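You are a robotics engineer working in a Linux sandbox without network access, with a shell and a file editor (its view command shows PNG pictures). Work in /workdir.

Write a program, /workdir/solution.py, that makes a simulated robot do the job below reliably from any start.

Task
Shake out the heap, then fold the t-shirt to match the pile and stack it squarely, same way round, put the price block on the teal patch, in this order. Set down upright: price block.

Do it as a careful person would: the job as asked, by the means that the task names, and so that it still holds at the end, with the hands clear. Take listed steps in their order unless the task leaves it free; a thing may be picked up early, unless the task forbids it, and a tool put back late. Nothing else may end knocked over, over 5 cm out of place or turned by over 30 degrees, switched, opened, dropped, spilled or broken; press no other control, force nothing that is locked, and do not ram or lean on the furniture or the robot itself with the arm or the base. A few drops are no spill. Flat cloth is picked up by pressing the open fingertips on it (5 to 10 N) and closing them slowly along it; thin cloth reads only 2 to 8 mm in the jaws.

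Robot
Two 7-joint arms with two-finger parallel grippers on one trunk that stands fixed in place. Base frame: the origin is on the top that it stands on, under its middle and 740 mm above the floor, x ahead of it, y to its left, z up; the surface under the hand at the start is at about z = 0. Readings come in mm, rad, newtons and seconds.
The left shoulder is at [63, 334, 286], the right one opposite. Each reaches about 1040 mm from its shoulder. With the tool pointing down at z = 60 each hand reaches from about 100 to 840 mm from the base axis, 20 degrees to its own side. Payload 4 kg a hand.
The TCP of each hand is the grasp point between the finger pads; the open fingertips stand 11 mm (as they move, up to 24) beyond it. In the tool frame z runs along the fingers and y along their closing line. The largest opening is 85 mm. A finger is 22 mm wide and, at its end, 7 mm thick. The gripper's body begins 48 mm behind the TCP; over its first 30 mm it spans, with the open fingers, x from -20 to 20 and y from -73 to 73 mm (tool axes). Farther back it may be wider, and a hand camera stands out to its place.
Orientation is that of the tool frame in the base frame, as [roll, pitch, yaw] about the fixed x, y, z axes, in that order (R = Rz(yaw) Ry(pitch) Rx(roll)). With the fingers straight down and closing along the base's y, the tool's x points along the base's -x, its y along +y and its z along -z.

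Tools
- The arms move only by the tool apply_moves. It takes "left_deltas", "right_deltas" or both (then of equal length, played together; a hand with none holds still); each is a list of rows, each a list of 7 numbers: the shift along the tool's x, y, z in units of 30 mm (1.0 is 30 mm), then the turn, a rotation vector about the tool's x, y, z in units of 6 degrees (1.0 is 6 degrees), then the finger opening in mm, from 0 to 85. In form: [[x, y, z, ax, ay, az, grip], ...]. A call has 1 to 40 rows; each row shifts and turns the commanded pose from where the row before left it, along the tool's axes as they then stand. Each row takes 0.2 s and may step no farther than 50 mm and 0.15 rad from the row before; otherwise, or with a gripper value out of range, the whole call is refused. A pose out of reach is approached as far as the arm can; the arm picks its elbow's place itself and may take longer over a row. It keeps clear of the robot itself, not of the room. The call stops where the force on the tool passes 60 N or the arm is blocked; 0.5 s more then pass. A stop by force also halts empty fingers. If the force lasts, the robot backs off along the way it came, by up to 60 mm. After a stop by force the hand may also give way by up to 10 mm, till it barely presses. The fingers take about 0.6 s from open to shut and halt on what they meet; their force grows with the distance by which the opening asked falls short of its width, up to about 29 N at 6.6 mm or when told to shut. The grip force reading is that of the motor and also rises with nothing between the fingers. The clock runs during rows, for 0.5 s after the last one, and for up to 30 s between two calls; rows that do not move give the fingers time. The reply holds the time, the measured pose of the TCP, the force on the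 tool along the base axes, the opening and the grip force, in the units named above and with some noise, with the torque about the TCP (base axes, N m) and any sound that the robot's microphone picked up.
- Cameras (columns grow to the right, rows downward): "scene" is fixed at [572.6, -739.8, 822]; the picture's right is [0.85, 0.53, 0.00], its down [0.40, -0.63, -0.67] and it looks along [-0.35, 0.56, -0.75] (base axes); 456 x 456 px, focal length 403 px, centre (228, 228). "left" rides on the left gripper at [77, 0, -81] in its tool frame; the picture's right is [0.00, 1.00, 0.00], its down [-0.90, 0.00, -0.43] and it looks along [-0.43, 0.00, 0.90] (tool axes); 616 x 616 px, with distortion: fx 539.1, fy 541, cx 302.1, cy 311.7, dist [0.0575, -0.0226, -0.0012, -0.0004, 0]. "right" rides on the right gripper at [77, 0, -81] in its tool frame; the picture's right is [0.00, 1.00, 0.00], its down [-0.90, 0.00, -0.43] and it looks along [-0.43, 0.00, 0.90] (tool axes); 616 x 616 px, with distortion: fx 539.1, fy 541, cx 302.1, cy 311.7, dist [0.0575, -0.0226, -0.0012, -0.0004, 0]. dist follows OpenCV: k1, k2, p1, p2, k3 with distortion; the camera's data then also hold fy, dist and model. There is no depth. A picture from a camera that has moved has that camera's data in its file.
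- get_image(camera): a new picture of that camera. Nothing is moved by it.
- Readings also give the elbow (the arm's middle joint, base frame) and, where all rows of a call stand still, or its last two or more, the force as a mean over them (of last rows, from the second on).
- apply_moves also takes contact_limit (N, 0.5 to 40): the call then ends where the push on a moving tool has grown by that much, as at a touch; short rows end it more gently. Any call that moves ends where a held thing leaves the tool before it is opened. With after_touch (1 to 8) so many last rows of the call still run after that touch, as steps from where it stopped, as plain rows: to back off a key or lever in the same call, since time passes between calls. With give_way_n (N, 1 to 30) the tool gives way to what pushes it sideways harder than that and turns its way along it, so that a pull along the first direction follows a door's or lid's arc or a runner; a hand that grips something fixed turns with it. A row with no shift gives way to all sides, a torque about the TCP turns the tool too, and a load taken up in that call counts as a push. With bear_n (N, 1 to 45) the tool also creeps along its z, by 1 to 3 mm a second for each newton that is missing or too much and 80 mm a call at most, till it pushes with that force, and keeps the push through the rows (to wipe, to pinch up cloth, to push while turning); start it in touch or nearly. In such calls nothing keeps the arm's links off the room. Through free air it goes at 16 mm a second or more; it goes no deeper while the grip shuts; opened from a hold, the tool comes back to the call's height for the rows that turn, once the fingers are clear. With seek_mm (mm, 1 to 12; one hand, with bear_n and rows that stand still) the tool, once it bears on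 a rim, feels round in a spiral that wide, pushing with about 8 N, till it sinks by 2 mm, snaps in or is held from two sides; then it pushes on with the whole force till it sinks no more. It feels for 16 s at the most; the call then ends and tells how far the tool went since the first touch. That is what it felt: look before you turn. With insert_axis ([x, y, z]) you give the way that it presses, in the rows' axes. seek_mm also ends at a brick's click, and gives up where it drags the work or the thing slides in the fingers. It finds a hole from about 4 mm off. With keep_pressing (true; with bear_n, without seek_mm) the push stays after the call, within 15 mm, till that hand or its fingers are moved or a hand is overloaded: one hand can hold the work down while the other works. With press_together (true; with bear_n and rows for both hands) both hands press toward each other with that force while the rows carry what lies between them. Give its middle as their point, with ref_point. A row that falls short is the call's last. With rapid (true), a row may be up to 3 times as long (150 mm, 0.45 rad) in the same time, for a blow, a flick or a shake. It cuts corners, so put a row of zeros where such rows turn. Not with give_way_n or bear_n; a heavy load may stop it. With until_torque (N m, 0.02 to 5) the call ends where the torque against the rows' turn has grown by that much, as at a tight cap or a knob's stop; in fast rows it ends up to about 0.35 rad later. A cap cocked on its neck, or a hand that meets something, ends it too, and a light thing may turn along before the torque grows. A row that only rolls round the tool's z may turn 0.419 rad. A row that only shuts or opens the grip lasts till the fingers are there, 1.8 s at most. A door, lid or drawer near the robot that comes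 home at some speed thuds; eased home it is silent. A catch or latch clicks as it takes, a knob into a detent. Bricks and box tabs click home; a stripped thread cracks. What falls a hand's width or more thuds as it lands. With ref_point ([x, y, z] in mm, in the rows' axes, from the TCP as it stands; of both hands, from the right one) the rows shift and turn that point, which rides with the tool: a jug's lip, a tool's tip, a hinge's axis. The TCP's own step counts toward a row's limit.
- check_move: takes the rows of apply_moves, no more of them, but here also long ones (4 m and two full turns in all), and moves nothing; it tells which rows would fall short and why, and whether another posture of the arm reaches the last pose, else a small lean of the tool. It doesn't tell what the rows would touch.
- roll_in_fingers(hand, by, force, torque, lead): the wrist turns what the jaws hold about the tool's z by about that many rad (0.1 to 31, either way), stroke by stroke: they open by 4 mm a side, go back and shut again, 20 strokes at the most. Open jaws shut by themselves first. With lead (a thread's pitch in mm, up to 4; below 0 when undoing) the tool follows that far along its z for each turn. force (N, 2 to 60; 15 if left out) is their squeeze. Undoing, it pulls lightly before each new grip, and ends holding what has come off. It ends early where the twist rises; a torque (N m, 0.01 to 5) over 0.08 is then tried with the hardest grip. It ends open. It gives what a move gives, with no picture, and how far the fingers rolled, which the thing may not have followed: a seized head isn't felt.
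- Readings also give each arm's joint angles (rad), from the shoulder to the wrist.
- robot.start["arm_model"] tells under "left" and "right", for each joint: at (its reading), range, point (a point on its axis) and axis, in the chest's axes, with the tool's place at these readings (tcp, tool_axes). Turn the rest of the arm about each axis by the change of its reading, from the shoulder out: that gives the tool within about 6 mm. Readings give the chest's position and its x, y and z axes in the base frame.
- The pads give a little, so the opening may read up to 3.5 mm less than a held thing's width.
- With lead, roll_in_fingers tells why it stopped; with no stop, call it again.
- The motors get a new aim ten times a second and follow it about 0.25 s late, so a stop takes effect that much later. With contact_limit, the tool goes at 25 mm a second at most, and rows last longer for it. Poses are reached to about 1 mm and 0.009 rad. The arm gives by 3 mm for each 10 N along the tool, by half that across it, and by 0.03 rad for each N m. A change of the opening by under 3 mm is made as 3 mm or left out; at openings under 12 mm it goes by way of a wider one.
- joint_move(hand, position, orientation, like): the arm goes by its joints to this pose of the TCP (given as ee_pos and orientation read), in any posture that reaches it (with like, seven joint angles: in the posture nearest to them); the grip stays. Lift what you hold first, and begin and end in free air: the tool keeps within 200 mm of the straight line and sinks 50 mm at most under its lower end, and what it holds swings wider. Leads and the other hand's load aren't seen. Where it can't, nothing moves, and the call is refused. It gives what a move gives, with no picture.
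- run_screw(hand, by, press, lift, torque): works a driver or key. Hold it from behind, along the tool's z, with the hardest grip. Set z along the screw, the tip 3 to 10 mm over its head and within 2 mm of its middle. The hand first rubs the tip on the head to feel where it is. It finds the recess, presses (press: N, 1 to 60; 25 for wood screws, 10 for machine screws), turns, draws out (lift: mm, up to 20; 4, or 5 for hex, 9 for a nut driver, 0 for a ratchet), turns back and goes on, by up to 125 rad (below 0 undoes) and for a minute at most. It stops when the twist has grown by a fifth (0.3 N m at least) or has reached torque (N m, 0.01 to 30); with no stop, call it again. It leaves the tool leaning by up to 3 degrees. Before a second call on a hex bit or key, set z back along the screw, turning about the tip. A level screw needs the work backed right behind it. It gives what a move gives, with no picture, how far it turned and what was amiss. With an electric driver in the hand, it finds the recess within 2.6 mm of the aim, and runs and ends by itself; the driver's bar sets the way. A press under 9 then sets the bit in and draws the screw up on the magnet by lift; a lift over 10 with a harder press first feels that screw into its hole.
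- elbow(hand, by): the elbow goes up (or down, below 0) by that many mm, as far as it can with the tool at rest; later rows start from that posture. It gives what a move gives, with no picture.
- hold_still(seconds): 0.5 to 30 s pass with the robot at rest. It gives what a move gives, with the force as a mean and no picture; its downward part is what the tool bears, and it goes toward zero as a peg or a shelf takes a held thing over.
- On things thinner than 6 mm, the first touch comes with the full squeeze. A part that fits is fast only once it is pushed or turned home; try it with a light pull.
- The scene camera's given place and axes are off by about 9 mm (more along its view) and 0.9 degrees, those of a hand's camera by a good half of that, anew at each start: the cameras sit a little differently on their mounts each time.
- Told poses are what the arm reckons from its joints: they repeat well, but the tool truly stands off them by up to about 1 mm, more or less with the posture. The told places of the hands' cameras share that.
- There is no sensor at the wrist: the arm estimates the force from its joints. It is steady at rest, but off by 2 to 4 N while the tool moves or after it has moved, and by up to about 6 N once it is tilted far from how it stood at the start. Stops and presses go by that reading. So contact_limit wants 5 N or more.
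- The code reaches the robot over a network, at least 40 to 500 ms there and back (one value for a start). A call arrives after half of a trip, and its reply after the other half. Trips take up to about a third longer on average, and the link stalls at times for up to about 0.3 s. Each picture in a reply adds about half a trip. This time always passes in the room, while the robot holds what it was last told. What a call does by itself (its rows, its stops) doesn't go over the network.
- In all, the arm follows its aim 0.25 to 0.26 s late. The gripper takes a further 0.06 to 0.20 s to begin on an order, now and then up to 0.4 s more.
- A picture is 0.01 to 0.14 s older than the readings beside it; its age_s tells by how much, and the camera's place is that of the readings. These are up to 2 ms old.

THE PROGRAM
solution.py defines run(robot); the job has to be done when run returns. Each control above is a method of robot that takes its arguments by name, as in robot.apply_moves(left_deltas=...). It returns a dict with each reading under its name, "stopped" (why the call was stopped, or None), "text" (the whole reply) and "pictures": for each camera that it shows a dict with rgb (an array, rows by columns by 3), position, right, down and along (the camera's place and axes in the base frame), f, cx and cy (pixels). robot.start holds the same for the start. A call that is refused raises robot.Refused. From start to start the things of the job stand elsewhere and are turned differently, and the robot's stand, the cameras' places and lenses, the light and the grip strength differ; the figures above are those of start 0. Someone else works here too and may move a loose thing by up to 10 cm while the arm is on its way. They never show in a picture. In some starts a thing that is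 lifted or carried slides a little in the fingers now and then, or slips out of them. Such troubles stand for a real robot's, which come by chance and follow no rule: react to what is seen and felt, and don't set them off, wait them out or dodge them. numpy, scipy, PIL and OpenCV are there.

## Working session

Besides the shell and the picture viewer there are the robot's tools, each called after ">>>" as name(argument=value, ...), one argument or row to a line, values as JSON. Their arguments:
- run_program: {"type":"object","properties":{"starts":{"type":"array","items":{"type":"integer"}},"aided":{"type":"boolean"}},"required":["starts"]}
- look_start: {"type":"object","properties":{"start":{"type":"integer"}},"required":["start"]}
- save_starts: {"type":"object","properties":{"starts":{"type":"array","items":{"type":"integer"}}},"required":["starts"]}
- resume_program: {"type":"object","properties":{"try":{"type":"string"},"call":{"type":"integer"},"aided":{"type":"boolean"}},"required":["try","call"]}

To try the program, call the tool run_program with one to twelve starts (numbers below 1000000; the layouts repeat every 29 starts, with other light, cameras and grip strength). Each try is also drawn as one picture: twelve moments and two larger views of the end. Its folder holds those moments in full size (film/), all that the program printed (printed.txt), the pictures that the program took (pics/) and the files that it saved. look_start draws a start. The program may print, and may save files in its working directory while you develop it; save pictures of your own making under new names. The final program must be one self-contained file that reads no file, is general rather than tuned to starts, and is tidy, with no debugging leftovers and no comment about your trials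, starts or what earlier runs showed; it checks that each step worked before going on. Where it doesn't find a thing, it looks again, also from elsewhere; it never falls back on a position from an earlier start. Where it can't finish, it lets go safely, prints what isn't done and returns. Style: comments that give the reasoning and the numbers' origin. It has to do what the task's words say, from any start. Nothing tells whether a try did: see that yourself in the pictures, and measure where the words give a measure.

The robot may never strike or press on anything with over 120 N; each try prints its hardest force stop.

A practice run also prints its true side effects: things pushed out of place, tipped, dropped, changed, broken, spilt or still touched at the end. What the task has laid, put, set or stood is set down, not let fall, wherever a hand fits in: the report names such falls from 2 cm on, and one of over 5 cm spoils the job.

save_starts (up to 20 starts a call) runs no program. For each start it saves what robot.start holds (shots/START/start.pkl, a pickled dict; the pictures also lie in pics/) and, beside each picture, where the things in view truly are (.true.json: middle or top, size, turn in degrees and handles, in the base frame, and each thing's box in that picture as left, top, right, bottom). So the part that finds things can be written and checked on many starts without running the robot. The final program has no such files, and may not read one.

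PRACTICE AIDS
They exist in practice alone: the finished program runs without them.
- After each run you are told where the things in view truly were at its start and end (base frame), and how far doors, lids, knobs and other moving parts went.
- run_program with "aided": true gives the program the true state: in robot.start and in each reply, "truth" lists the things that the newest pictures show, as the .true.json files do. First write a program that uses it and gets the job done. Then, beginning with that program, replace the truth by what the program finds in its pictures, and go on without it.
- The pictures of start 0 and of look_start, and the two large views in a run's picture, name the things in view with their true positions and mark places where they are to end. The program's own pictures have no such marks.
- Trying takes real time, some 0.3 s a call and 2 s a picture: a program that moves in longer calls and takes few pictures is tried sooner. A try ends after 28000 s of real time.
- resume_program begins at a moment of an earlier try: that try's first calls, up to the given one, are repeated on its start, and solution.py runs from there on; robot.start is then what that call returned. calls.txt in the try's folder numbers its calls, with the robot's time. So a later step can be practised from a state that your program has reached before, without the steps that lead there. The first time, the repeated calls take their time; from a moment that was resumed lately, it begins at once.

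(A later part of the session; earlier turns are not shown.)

>>> run_program(
  starts=[0,1,2,3,4,5,7,8,11,12,21,24],
  aided=true,
)

```text
start 0: the program ran to its end; ended at 770 s after 208 calls; force stops 0; side effects: none; picture: runs/016_start0/film.png
truly, at the start (base frame, mm): rumpled yellow t-shirt middle [259.0, -551.0, 28.0], its own corners (two of the hem, then the upper outer ends) [[324.0, -559.0, 2.0], [283.0, -477.0, 2.0], [249.0, -455.0, 1.0], [315.0, -626.0, 1.0]], the middle of its top edge [158.0, -545.0, 2.0], 20% lying open; price block middle [568.0, 192.0, 17.0], turned 85.0 degrees; teal patch top [497.0, 63.0, 6.0], turned 91.0 degrees; folded yellow t-shirt middle [344.0, 122.0, 37.0], turned 92.0 degrees; shirt board middle [373.0, 120.0, 3.0], turned 91.0 degrees; folded yellow t-shirt middle [336.0, 119.0, 16.0], turned 91.0 degrees
truly, at the end (base frame, mm): rumpled yellow t-shirt middle [421.0, -270.0, 4.0], its own corners (two of the hem, then the upper outer ends) [[194.0, -397.0, 27.0], [195.0, -123.0, 2.0], [551.0, -116.0, 9.0], [544.0, -447.0, 1.0]], the middle of its top edge [617.0, -276.0, 2.0], 87% lying open; price block middle [568.0, 192.0, 17.0], turned 85.0 degrees; teal patch top [498.0, 63.0, 6.0], turned 91.0 degrees; folded yellow t-shirt middle [344.0, 122.0, 37.0], turned 92.0 degrees; folded yellow t-shirt middle [336.0, 120.0, 16.0], turned 91.0 degrees; shirt board middle [373.0, 121.0, 3.0], turned 91.0 degrees; napkin middle [250.0, 553.0, 20.0], its own corners [[259.0, 465.0, 1.0], [273.0, 535.0, 6.0], [260.0, 657.0, 1.0], [169.0, 494.0, 1.0]], 24% lying open
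open v6 1469 [317, 431] 12 8 (24, 20) 14 18 y 48 398
 strip v9 [[82, -70], [82, -80], [85, -89], [79, -97]]
 packet [215, 196]
 hang [7.7, 7.7]
 faults [-5, -11, -7, -5]
ended 208 Late()

start 1: the program ran to its end; ended at 982 s after 440 calls; force stops 0; side effects: none; picture: runs/016_start1/film.png
truly, at the start (base frame, mm): rumpled yellow t-shirt middle [114.0, -630.0, 28.0], its own corners (two of the hem, then the upper outer ends) [[171.0, -662.0, 2.0], [163.0, -571.0, 2.0], [140.0, -537.0, 1.0], [137.0, -721.0, 1.0]], the middle of its top edge [21.0, -588.0, 2.0], 20% lying open; price block middle [456.0, 133.0, 17.0], turned 85.0 degrees; teal patch top [390.0, -90.0, 6.0], turned 88.0 degrees; folded yellow t-shirt middle [240.0, -24.0, 37.0], turned 89.0 degrees; shirt board middle [268.0, -27.0, 3.0], turned 88.0 degrees; folded yellow t-shirt middle [233.0, -24.0, 16.0], turned 88.0 degrees
truly, at the end (base frame, mm): rumpled yellow t-shirt middle [265.0, -13.0, 58.0], its own corners (two of the hem, then the upper outer ends) [[175.0, -75.0, 54.0], [185.0, 96.0, 6.0], [201.0, -36.0, 61.0], [231.0, 27.0, 53.0]], the middle of its top edge [160.0, -40.0, 49.0], 29% lying open; price block middle [390.0, -90.0, 23.0], turned 88.0 degrees; teal patch top [390.0, -90.0, 6.0], turned 88.0 degrees; folded yellow t-shirt middle [240.0, -24.0, 37.0], turned 89.0 degrees; shirt board middle [268.0, -27.0, 3.0], turned 88.0 degrees; folded yellow t-shirt middle [233.0, -24.0, 16.0], turned 88.0 degrees
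open v6 1360 [317, 423] 4 4 (24, 20) 14 18 x 48 398
 strip v9 [[85, -73], [88, -80], [91, -85], [84, -94]]
 packet [205, 223]
 hang [3.6, 6.8]
 faults [2, -6, -7, -1]
 trouble 138 v10 the fingers get no hold of the cloth
 trouble 152 v10 the shirt is not to be seen
 trouble 166 v10 the shirt is not to be seen
 trouble 181 v10 the shirt is not to be seen
 trouble 195 v10 the shirt is not to be seen
 trouble 210 v10 the shirt is not to be seen
 trouble 224 v10 the shirt is not to be seen
 trouble 239 v10 the shirt is not to be seen
 trouble 253 v10 the shirt is not to be seen
 trouble 268 v10 the shirt is not to be seen
 trouble 282 v10 the shirt is not to be seen
 trouble 297 v10 the shirt is not to be seen
 trouble 312 v10 the shirt is not to be seen
 trouble 326 v10 the shirt is not to be seen
 trouble 341 v10 the shirt is not to be seen
 trouble 355 v10 the shirt is not to be seen
 trouble 370 v10 the shirt is not to be seen
 trouble 384 v10 the shirt is not to be seen
 trouble 398 v10 the shirt is not to be seen
 trouble 414 v10 the shirt is not to be seen
the shirt would not lie open
block set

start 2: the program ran to its end; ended at 758 s after 219 calls; force stops 0; side effects: none; picture: runs/016_start2/film.png
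truly, at the start (base frame, mm): rumpled yellow t-shirt middle [233.0, -649.0, 28.0], its own corners (two of the hem, then the upper outer ends) [[298.0, -661.0, 2.0], [261.0, -577.0, 2.0], [228.0, -553.0, 1.0], [285.0, -727.0, 1.0]], the middle of its top edge [132.0, -639.0, 2.0], 20% lying open; price block middle [545.0, 137.0, 17.0], turned 86.0 degrees; teal patch top [490.0, -97.0, 6.0], turned 87.0 degrees; folded yellow t-shirt middle [342.0, -28.0, 37.0], turned 88.0 degrees; folded yellow t-shirt middle [335.0, -27.0, 16.0], turned 87.0 degrees; shirt board middle [370.0, -31.0, 3.0], turned 87.0 degrees
truly, at the end (base frame, mm): rumpled yellow t-shirt middle [422.0, -406.0, 3.0], its own corners (two of the hem, then the upper outer ends) [[204.0, -573.0, 13.0], [207.0, -265.0, 21.0], [519.0, -163.0, 7.0], [539.0, -648.0, 7.0]], the middle of its top edge [620.0, -400.0, 2.0], 100% lying open; price block middle [545.0, 137.0, 17.0], turned 86.0 degrees; teal patch top [490.0, -97.0, 6.0], turned 87.0 degrees; napkin middle [251.0, 453.0, 20.0], its own corners [[259.0, 365.0, 1.0], [273.0, 435.0, 6.0], [260.0, 557.0, 1.0], [169.0, 394.0, 1.0]], 24% lying open
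open v6 1349 [319, 437] 20 12 (24, 20) 28 18 y 48 398
 strip v9 [[80, -76], [81, -81], [81, -83], [84, -93]]
 packet [230, 198]
 hang [7.9, 6.9]
 faults [-4, 2, 1, -12]
ended 219 Late()

start 3: the program ran to its end; ended at 771 s after 238 calls; force stops 0; side effects: none; picture: runs/016_start3/film.png
truly, at the start (base frame, mm): rumpled yellow t-shirt middle [262.0, -625.0, 28.0], its own corners (two of the hem, then the upper outer ends) [[322.0, -651.0, 2.0], [306.0, -561.0, 2.0], [279.0, -529.0, 1.0], [294.0, -712.0, 1.0]], the middle of its top edge [166.0, -591.0, 2.0], 21% lying open; price block middle [561.0, 94.0, 17.0], turned 91.0 degrees; teal patch top [496.0, -63.0, 6.0], turned 93.0 degrees; folded yellow t-shirt middle [341.0, -10.0, 37.0], turned 94.0 degrees; folded yellow t-shirt middle [332.0, -13.0, 16.0], turned 93.0 degrees; shirt board middle [370.0, -10.0, 3.0], turned 93.0 degrees
truly, at the end (base frame, mm): rumpled yellow t-shirt middle [370.0, 0.0, 60.0], its own corners (two of the hem, then the upper outer ends) [[292.0, -92.0, 55.0], [303.0, 111.0, 5.0], [281.0, 21.0, 65.0], [359.0, 23.0, 55.0]], the middle of its top edge [254.0, -28.0, 49.0], 31% lying open; price block middle [498.0, -64.0, 23.0], turned 93.0 degrees; teal patch top [496.0, -63.0, 6.0], turned 93.0 degrees; folded yellow t-shirt middle [341.0, -10.0, 37.0], turned 94.0 degrees; shirt board middle [370.0, -10.0, 3.0], turned 93.0 degrees; folded yellow t-shirt middle [332.0, -13.0, 16.0], turned 93.0 degrees
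open v6 1473 [318, 434] 12 8 (24, 20) 28 18 x 66 398
 strip v9 [[64, -84], [82, -89], [83, -89], [76, -96]]
 packet [231, 188]
 hang [6.4, 6.8]
 faults [6, -9, 5, -2]
open v15 5671 [312, 437] 4 4 (24, 20) 14 18 y 48 398
 strip v18 [[76, -75], [89, -82], [98, -82], [94, -85]]
 packet [211, 202]
 hang [6.8, 7.3]
 faults [0, -8, -7, -7]
enough
block set

start 4: the program ran to its end; ended at 865 s after 440 calls; force stops 0; side effects: none; picture: runs/016_start4/film.png
truly, at the start (base frame, mm): rumpled yellow t-shirt middle [305.0, -647.0, 28.0], its own corners (two of the hem, then the upper outer ends) [[366.0, -672.0, 2.0], [347.0, -582.0, 2.0], [320.0, -552.0, 1.0], [340.0, -734.0, 1.0]], the middle of its top edge [209.0, -616.0, 2.0], 20% lying open; price block middle [568.0, 110.0, 17.0], turned 90.0 degrees; teal patch top [489.0, -40.0, 6.0], turned 84.0 degrees; folded yellow t-shirt middle [344.0, 36.0, 37.0], turned 85.0 degrees; folded yellow t-shirt middle [338.0, 40.0, 16.0], turned 84.0 degrees; shirt board middle [373.0, 32.0, 3.0], turned 84.0 degrees
truly, at the end (base frame, mm): rumpled yellow t-shirt middle [379.0, 31.0, 58.0], its own corners (two of the hem, then the upper outer ends) [[298.0, -73.0, 7.0], [289.0, 150.0, 24.0], [335.0, -16.0, 59.0], [358.0, 72.0, 52.0]], the middle of its top edge [274.0, 35.0, 50.0], 29% lying open; price block middle [490.0, -40.0, 23.0], turned 85.0 degrees; teal patch top [489.0, -40.0, 6.0], turned 84.0 degrees; folded yellow t-shirt middle [344.0, 36.0, 37.0], turned 85.0 degrees; shirt board middle [373.0, 32.0, 3.0], turned 84.0 degrees; folded yellow t-shirt middle [338.0, 40.0, 16.0], turned 84.0 degrees
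open v6 1416 [317, 441] 4 4 (24, 20) 14 0 y 66 398
 strip v9 [[70, -78], [86, -86], [87, -89], [82, -93]]
 packet [222, 199]
 hang [7.6, 7.6]
 faults [11, -2, 1, 13]
 trouble 136 v10 the fingers get no hold of the cloth
 trouble 150 v10 the shirt is not to be seen
 trouble 164 v10 the shirt is not to be seen
 trouble 180 v10 the shirt is not to be seen
 trouble 195 v10 the shirt is not to be seen
 trouble 210 v10 the shirt is not to be seen
 trouble 225 v10 the shirt is not to be seen
 trouble 240 v10 the shirt is not to be seen
 trouble 255 v10 the shirt is not to be seen
 trouble 270 v10 the shirt is not to be seen
 trouble 285 v10 the shirt is not to be seen
 trouble 300 v10 the shirt is not to be seen
 trouble 315 v10 the shirt is not to be seen
 trouble 330 v10 the shirt is not to be seen
 trouble 345 v10 the shirt is not to be seen
 trouble 360 v10 the shirt is not to be seen
 trouble 375 v10 the shirt is not to be seen
 trouble 390 v10 the shirt is not to be seen
 trouble 405 v10 the shirt is not to be seen
 trouble 420 v10 the shirt is not to be seen
the shirt would not lie open
block set

start 5: the program ran to its end; ended at 941 s after 431 calls; force stops 0; side effects: none; picture: runs/016_start5/film.png
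truly, at the start (base frame, mm): rumpled yellow t-shirt middle [198.0, -539.0, 28.0], its own corners (two of the hem, then the upper outer ends) [[263.0, -551.0, 2.0], [225.0, -467.0, 2.0], [193.0, -443.0, 1.0], [250.0, -617.0, 1.0]], the middle of its top edge [97.0, -529.0, 2.0], 20% lying open; price block middle [568.0, 213.0, 17.0], turned 80.0 degrees; teal patch top [497.0, 90.0, 6.0], turned 94.0 degrees; folded yellow t-shirt middle [342.0, 140.0, 37.0], turned 95.0 degrees; shirt board middle [370.0, 141.0, 3.0], turned 94.0 degrees; folded yellow t-shirt middle [333.0, 136.0, 16.0], turned 94.0 degrees
truly, at the end (base frame, mm): rumpled yellow t-shirt middle [363.0, 140.0, 62.0], its own corners (two of the hem, then the upper outer ends) [[304.0, 65.0, 55.0], [293.0, 183.0, 52.0], [303.0, 107.0, 56.0], [305.0, 162.0, 51.0]], the middle of its top edge [236.0, 123.0, 49.0], 31% lying open; price block middle [497.0, 89.0, 23.0], turned 94.0 degrees; teal patch top [497.0, 90.0, 6.0], turned 94.0 degrees; folded yellow t-shirt middle [342.0, 141.0, 37.0], turned 95.0 degrees; shirt board middle [370.0, 141.0, 3.0], turned 94.0 degrees; folded yellow t-shirt middle [333.0, 136.0, 16.0], turned 94.0 degrees
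open v6 1348 [316, 436] 20 12 (24, 20) 14 0 x 66 398
 strip v9 [[69, -77], [76, -82], [87, -86], [91, -97]]
 packet [199, 192]
 hang [6.8, 7.2]
 faults [-7, -13, -9, -12]
 trouble 131 v10 the fingers get no hold of the cloth
 trouble 145 v10 the shirt is not to be seen
 trouble 160 v10 the shirt is not to be seen
 trouble 175 v10 the shirt is not to be seen
 trouble 190 v10 the shirt is not to be seen
 trouble 205 v10 the shirt is not to be seen
 trouble 220 v10 the shirt is not to be seen
 trouble 235 v10 the shirt is not to be seen
 trouble 250 v10 the shirt is not to be seen
 trouble 265 v10 the shirt is not to be seen
 trouble 280 v10 the shirt is not to be seen
 trouble 295 v10 the shirt is not to be seen
 trouble 310 v10 the shirt is not to be seen
 trouble 325 v10 the shirt is not to be seen
 trouble 340 v10 the shirt is not to be seen
 trouble 355 v10 the shirt is not to be seen
 trouble 370 v10 the shirt is not to be seen
 trouble 385 v10 the shirt is not to be seen
 trouble 400 v10 the shirt is not to be seen
 trouble 415 v10 the shirt is not to be seen
the shirt would not lie open
block set

start 7: the program ran to its end; ended at 764 s after 229 calls; force stops 0; side effects: none; picture: runs/016_start7/film.png
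truly, at the start (base frame, mm): rumpled yellow t-shirt middle [235.0, -515.0, 28.0], its own corners (two of the hem, then the upper outer ends) [[300.0, -524.0, 2.0], [260.0, -442.0, 2.0], [226.0, -419.0, 1.0], [290.0, -591.0, 1.0]], the middle of its top edge [134.0, -508.0, 2.0], 20% lying open; price block middle [562.0, 215.0, 17.0], turned 88.0 degrees; teal patch top [485.0, 48.0, 6.0], turned 85.0 degrees; folded yellow t-shirt middle [340.0, 123.0, 37.0], turned 85.0 degrees; folded yellow t-shirt middle [333.0, 127.0, 16.0], turned 84.0 degrees; shirt board middle [368.0, 119.0, 3.0], turned 85.0 degrees
truly, at the end (base frame, mm): rumpled yellow t-shirt middle [271.0, -271.0, 10.0], its own corners (two of the hem, then the upper outer ends) [[203.0, -518.0, 5.0], [422.0, -313.0, 18.0], [210.0, -65.0, 14.0], [365.0, -423.0, 4.0]], the middle of its top edge [341.0, -164.0, 3.0], 43% lying open; price block middle [562.0, 215.0, 17.0], turned 88.0 degrees; teal patch top [485.0, 48.0, 6.0], turned 85.0 degrees; folded yellow t-shirt middle [340.0, 123.0, 37.0], turned 85.0 degrees; folded yellow t-shirt middle [333.0, 127.0, 16.0], turned 84.0 degrees; shirt board middle [368.0, 119.0, 3.0], turned 85.0 degrees; napkin middle [251.0, 553.0, 20.0], its own corners [[259.0, 465.0, 1.0], [273.0, 535.0, 6.0], [260.0, 657.0, 1.0], [169.0, 494.0, 1.0]], 24% lying open
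open v6 1375 [320, 443] 12 8 (14, 0) 28 18 y 48 398
 strip v9 [[80, -89], [85, -89], [87, -88], [88, -93]]
 packet [200, 185]
 hang [4.3, 7.3]
 faults [-8, -12, -3, -14]
ended 229 Late()

start 8: the program ran to its end; ended at 757 s after 224 calls; force stops 0; side effects: none; picture: runs/016_start8/film.png
truly, at the start (base frame, mm): rumpled yellow t-shirt middle [254.0, -634.0, 28.0], its own corners (two of the hem, then the upper outer ends) [[311.0, -665.0, 2.0], [302.0, -574.0, 2.0], [279.0, -541.0, 1.0], [279.0, -724.0, 1.0]], the middle of its top edge [161.0, -593.0, 2.0], 21% lying open; price block middle [568.0, 128.0, 17.0], turned 81.0 degrees; teal patch top [503.0, -55.0, 6.0], turned 91.0 degrees; folded yellow t-shirt middle [350.0, 3.0, 37.0], turned 92.0 degrees; folded yellow t-shirt middle [342.0, 1.0, 16.0], turned 91.0 degrees; shirt board middle [379.0, 2.0, 3.0], turned 91.0 degrees
truly, at the end (base frame, mm): rumpled yellow t-shirt middle [354.0, -385.0, 7.0], its own corners (two of the hem, then the upper outer ends) [[471.0, -376.0, 14.0], [303.0, -622.0, 13.0], [516.0, -538.0, 9.0], [230.0, -185.0, 11.0]], the middle of its top edge [468.0, -281.0, 2.0], 58% lying open; price block middle [568.0, 128.0, 17.0], turned 81.0 degrees; teal patch top [503.0, -55.0, 6.0], turned 91.0 degrees; napkin middle [250.0, 453.0, 20.0], its own corners [[259.0, 365.0, 1.0], [273.0, 435.0, 6.0], [260.0, 557.0, 1.0], [169.0, 394.0, 1.0]], 24% lying open
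open v6 1397 [317, 438] 4 4 (14, 0) 28 18 x 66 398
 strip v10 [[76, -70], [79, -89], [82, -90], [80, -86]]
 packet [205, 184]
 hang [7.6, 8.0]
 faults [-18, -10, -7, 1]
ended 224 Late()

start 11: the program ran to its end; ended at 721 s after 211 calls; force stops 0; side effects: none; picture: runs/016_start11/film.png
truly, at the start (base frame, mm): rumpled yellow t-shirt middle [281.0, -539.0, 28.0], its own corners (two of the hem, then the upper outer ends) [[343.0, -559.0, 2.0], [318.0, -471.0, 2.0], [289.0, -442.0, 1.0], [321.0, -623.0, 1.0]], the middle of its top edge [182.0, -514.0, 2.0], 21% lying open; price block middle [566.0, 242.0, 17.0], turned 79.0 degrees; teal patch top [493.0, 80.0, 6.0], turned 90.0 degrees; folded yellow t-shirt middle [341.0, 142.0, 37.0], turned 90.0 degrees; folded yellow t-shirt middle [334.0, 141.0, 16.0], turned 89.0 degrees; shirt board middle [370.0, 140.0, 3.0], turned 90.0 degrees
truly, at the end (base frame, mm): rumpled yellow t-shirt middle [353.0, -230.0, 8.0], its own corners (two of the hem, then the upper outer ends) [[455.0, -266.0, 13.0], [300.0, -459.0, 7.0], [544.0, -346.0, 4.0], [211.0, -14.0, 10.0]], the middle of its top edge [436.0, -105.0, 2.0], 59% lying open; price block middle [566.0, 242.0, 17.0], turned 79.0 degrees; teal patch top [493.0, 80.0, 6.0], turned 90.0 degrees; folded yellow t-shirt middle [341.0, 142.0, 37.0], turned 90.0 degrees; folded yellow t-shirt middle [334.0, 141.0, 16.0], turned 89.0 degrees; shirt board middle [370.0, 140.0, 3.0], turned 90.0 degrees; napkin middle [250.0, 553.0, 20.0], its own corners [[259.0, 465.0, 1.0], [273.0, 535.0, 6.0], [260.0, 657.0, 1.0], [169.0, 494.0, 1.0]], 24% lying open
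open v6 1424 [318, 432] 20 12 (14, 0) 14 18 y 48 398
 strip v9 [[72, -72], [84, -74], [94, -82], [93, -101]]
 packet [220, 201]
 hang [7.4, 8.2]
 faults [-12, -12, -5, -10]
ended 211 Late()

start 12: the program ran to its end; ended at 785 s after 221 calls; force stops 0; side effects: none; picture: runs/016_start12/film.png
truly, at the start (base frame, mm): rumpled yellow t-shirt middle [244.0, -718.0, 28.0], its own corners (two of the hem, then the upper outer ends) [[304.0, -744.0, 2.0], [287.0, -654.0, 2.0], [261.0, -623.0, 1.0], [277.0, -806.0, 1.0]], the middle of its top edge [148.0, -685.0, 2.0], 20% lying open; price block middle [568.0, 10.0, 17.0], turned 90.0 degrees; teal patch top [485.0, -139.0, 6.0], turned 83.0 degrees; folded yellow t-shirt middle [343.0, -59.0, 37.0], turned 83.0 degrees; folded yellow t-shirt middle [336.0, -53.0, 16.0], turned 82.0 degrees; shirt board middle [371.0, -64.0, 3.0], turned 83.0 degrees
truly, at the end (base frame, mm): rumpled yellow t-shirt middle [488.0, -467.0, 13.0], its own corners (two of the hem, then the upper outer ends) [[587.0, -486.0, 4.0], [583.0, -468.0, 4.0], [547.0, -442.0, 9.0], [524.0, -424.0, 15.0]], the middle of its top edge [591.0, -489.0, 2.0], 26% lying open; price block middle [568.0, 10.0, 17.0], turned 90.0 degrees; teal patch top [485.0, -139.0, 6.0], turned 83.0 degrees; napkin middle [251.0, 353.0, 20.0], its own corners [[259.0, 265.0, 1.0], [273.0, 335.0, 6.0], [260.0, 457.0, 1.0], [169.0, 294.0, 1.0]], 24% lying open
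 trouble 143 v13 the left hand fell short
open v19 6096 [317, 438] 12 8 (24, 20) 14 18 x 48 398
 strip v22 [[77, -78], [82, -88], [80, -94], [78, -100]]
ended 221 Late()

start 21: the program ran to its end; ended at 774 s after 220 calls; force stops 0; side effects: none; picture: runs/016_start21/film.png
truly, at the start (base frame, mm): rumpled yellow t-shirt middle [99.0, -596.0, 28.0], its own corners (two of the hem, then the upper outer ends) [[164.0, -601.0, 2.0], [118.0, -521.0, 2.0], [83.0, -501.0, 1.0], [158.0, -668.0, 1.0]], the middle of its top edge [-3.0, -596.0, 2.0], 21% lying open; price block middle [467.0, 125.0, 17.0], turned 93.0 degrees; teal patch top [396.0, -4.0, 6.0], turned 88.0 degrees; folded yellow t-shirt middle [247.0, 64.0, 37.0], turned 88.0 degrees; shirt board middle [276.0, 61.0, 3.0], turned 88.0 degrees; folded yellow t-shirt middle [241.0, 65.0, 16.0], turned 87.0 degrees
truly, at the end (base frame, mm): rumpled yellow t-shirt middle [358.0, -331.0, 4.0], its own corners (two of the hem, then the upper outer ends) [[119.0, -459.0, 9.0], [161.0, -188.0, 2.0], [518.0, -198.0, 3.0], [469.0, -506.0, 5.0]], the middle of its top edge [545.0, -339.0, -7.0], 84% lying open; price block middle [467.0, 125.0, 17.0], turned 93.0 degrees; teal patch top [396.0, -4.0, 6.0], turned 88.0 degrees; folded yellow t-shirt middle [247.0, 64.0, 37.0], turned 88.0 degrees; shirt board middle [276.0, 61.0, 3.0], turned 88.0 degrees
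open v6 1345 [319, 421] 4 4 (24, 20) 28 0 y 66 398
 strip v9 [[90, -77], [80, -88], [80, -94], [76, -94]]
 packet [162, 190]
 hang [6.8, 6.8]
 faults [9, -6, -3, -15]
ended 220 Late()

start 24: the program ran to its end; ended at 914 s after 427 calls; force stops 0; side effects: none; picture: runs/016_start24/film.png
truly, at the start (base frame, mm): rumpled yellow t-shirt middle [247.0, -422.0, 28.0], its own corners (two of the hem, then the upper outer ends) [[312.0, -432.0, 2.0], [273.0, -349.0, 2.0], [239.0, -326.0, 1.0], [301.0, -498.0, 1.0]], the middle of its top edge [146.0, -414.0, 2.0], 20% lying open; price block middle [562.0, 282.0, 17.0], turned 90.0 degrees; teal patch top [491.0, 175.0, 6.0], turned 86.0 degrees; folded yellow t-shirt middle [344.0, 247.0, 37.0], turned 87.0 degrees; folded yellow t-shirt middle [337.0, 249.0, 16.0], turned 86.0 degrees; shirt board middle [372.0, 243.0, 3.0], turned 86.0 degrees
truly, at the end (base frame, mm): rumpled yellow t-shirt middle [368.0, 243.0, 62.0], its own corners (two of the hem, then the upper outer ends) [[274.0, 205.0, 51.0], [289.0, 310.0, 53.0], [319.0, 207.0, 75.0], [333.0, 277.0, 58.0]], the middle of its top edge [256.0, 239.0, 49.0], 27% lying open; price block middle [492.0, 176.0, 23.0], turned 86.0 degrees; teal patch top [491.0, 175.0, 6.0], turned 86.0 degrees; folded yellow t-shirt middle [344.0, 247.0, 37.0], turned 87.0 degrees; shirt board middle [372.0, 243.0, 3.0], turned 86.0 degrees; folded yellow t-shirt middle [337.0, 249.0, 16.0], turned 86.0 degrees
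open v5 1033 [317, 440] 20 12 (24, 20) 28 0 x 48 398
 strip v9 [[73, -90], [82, -92], [88, -90], [92, -96]]
 packet [224, 206]
 hang [6.7, 6.7]
 faults [-14, -21, -9, -22]
 trouble 127 v10 the right hand holds no cloth
 trouble 142 v10 the shirt is not to be seen
 trouble 157 v10 the shirt is not to be seen
 trouble 172 v10 the shirt is not to be seen
 trouble 187 v10 the shirt is not to be seen
 trouble 201 v10 the shirt is not to be seen
 trouble 216 v10 the shirt is not to be seen
 trouble 231 v10 the shirt is not to be seen
 trouble 246 v10 the shirt is not to be seen
 trouble 261 v10 the shirt is not to be seen
 trouble 276 v10 the shirt is not to be seen
 trouble 291 v10 the shirt is not to be seen
 trouble 306 v10 the shirt is not to be seen
 trouble 321 v10 the shirt is not to be seen
 trouble 336 v10 the shirt is not to be seen
 trouble 351 v10 the shirt is not to be seen
 trouble 366 v10 the shirt is not to be seen
 trouble 381 v10 the shirt is not to be seen
 trouble 396 v10 the shirt is not to be seen
 trouble 411 v10 the shirt is not to be seen
the shirt would not lie open
block set
```

```bash
cd /workdir; ls; ls dev; wc -l dev/p*.py; ls runs | tail -30
```

```text
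dev
pics
runs
shots
solution.py
start0
tmp
build.sh
e1.py
e10.py
e11.py
e2.py
e3.py
e4.py
e5.py
e6.py
e7.py
e8.py
e9.py
fake.py
ids.py
kin.py
lib0.py
lib1.py
mont.py
off.py
old
p0_head.py
p1_motion.py
p2_vision.py
p2b_things.py
p3_job.py
p4_fold.py
p5_run.py
sheet.py
t3.py
tail_dev.py
tail_log.py
vis0.py
zoom.py
   13 dev/p0_head.py
  298 dev/p1_motion.py
  191 dev/p2_vision.py
  118 dev/p2b_things.py
  409 dev/p3_job.py
  211 dev/p4_fold.py
   52 dev/p5_run.py
 1292 total
014_start24
014_start3
014_start4
014_start5
014_start7
014_start8
015_start0
015_start1
015_start11
015_start12
015_start2
015_start21
015_start24
015_start3
015_start4
015_start5
015_start7
015_start8
016_start0
016_start1
016_start11
016_start12
016_start2
016_start21
016_start24
016_start3
016_start4
016_start5
016_start7
016_start8
```

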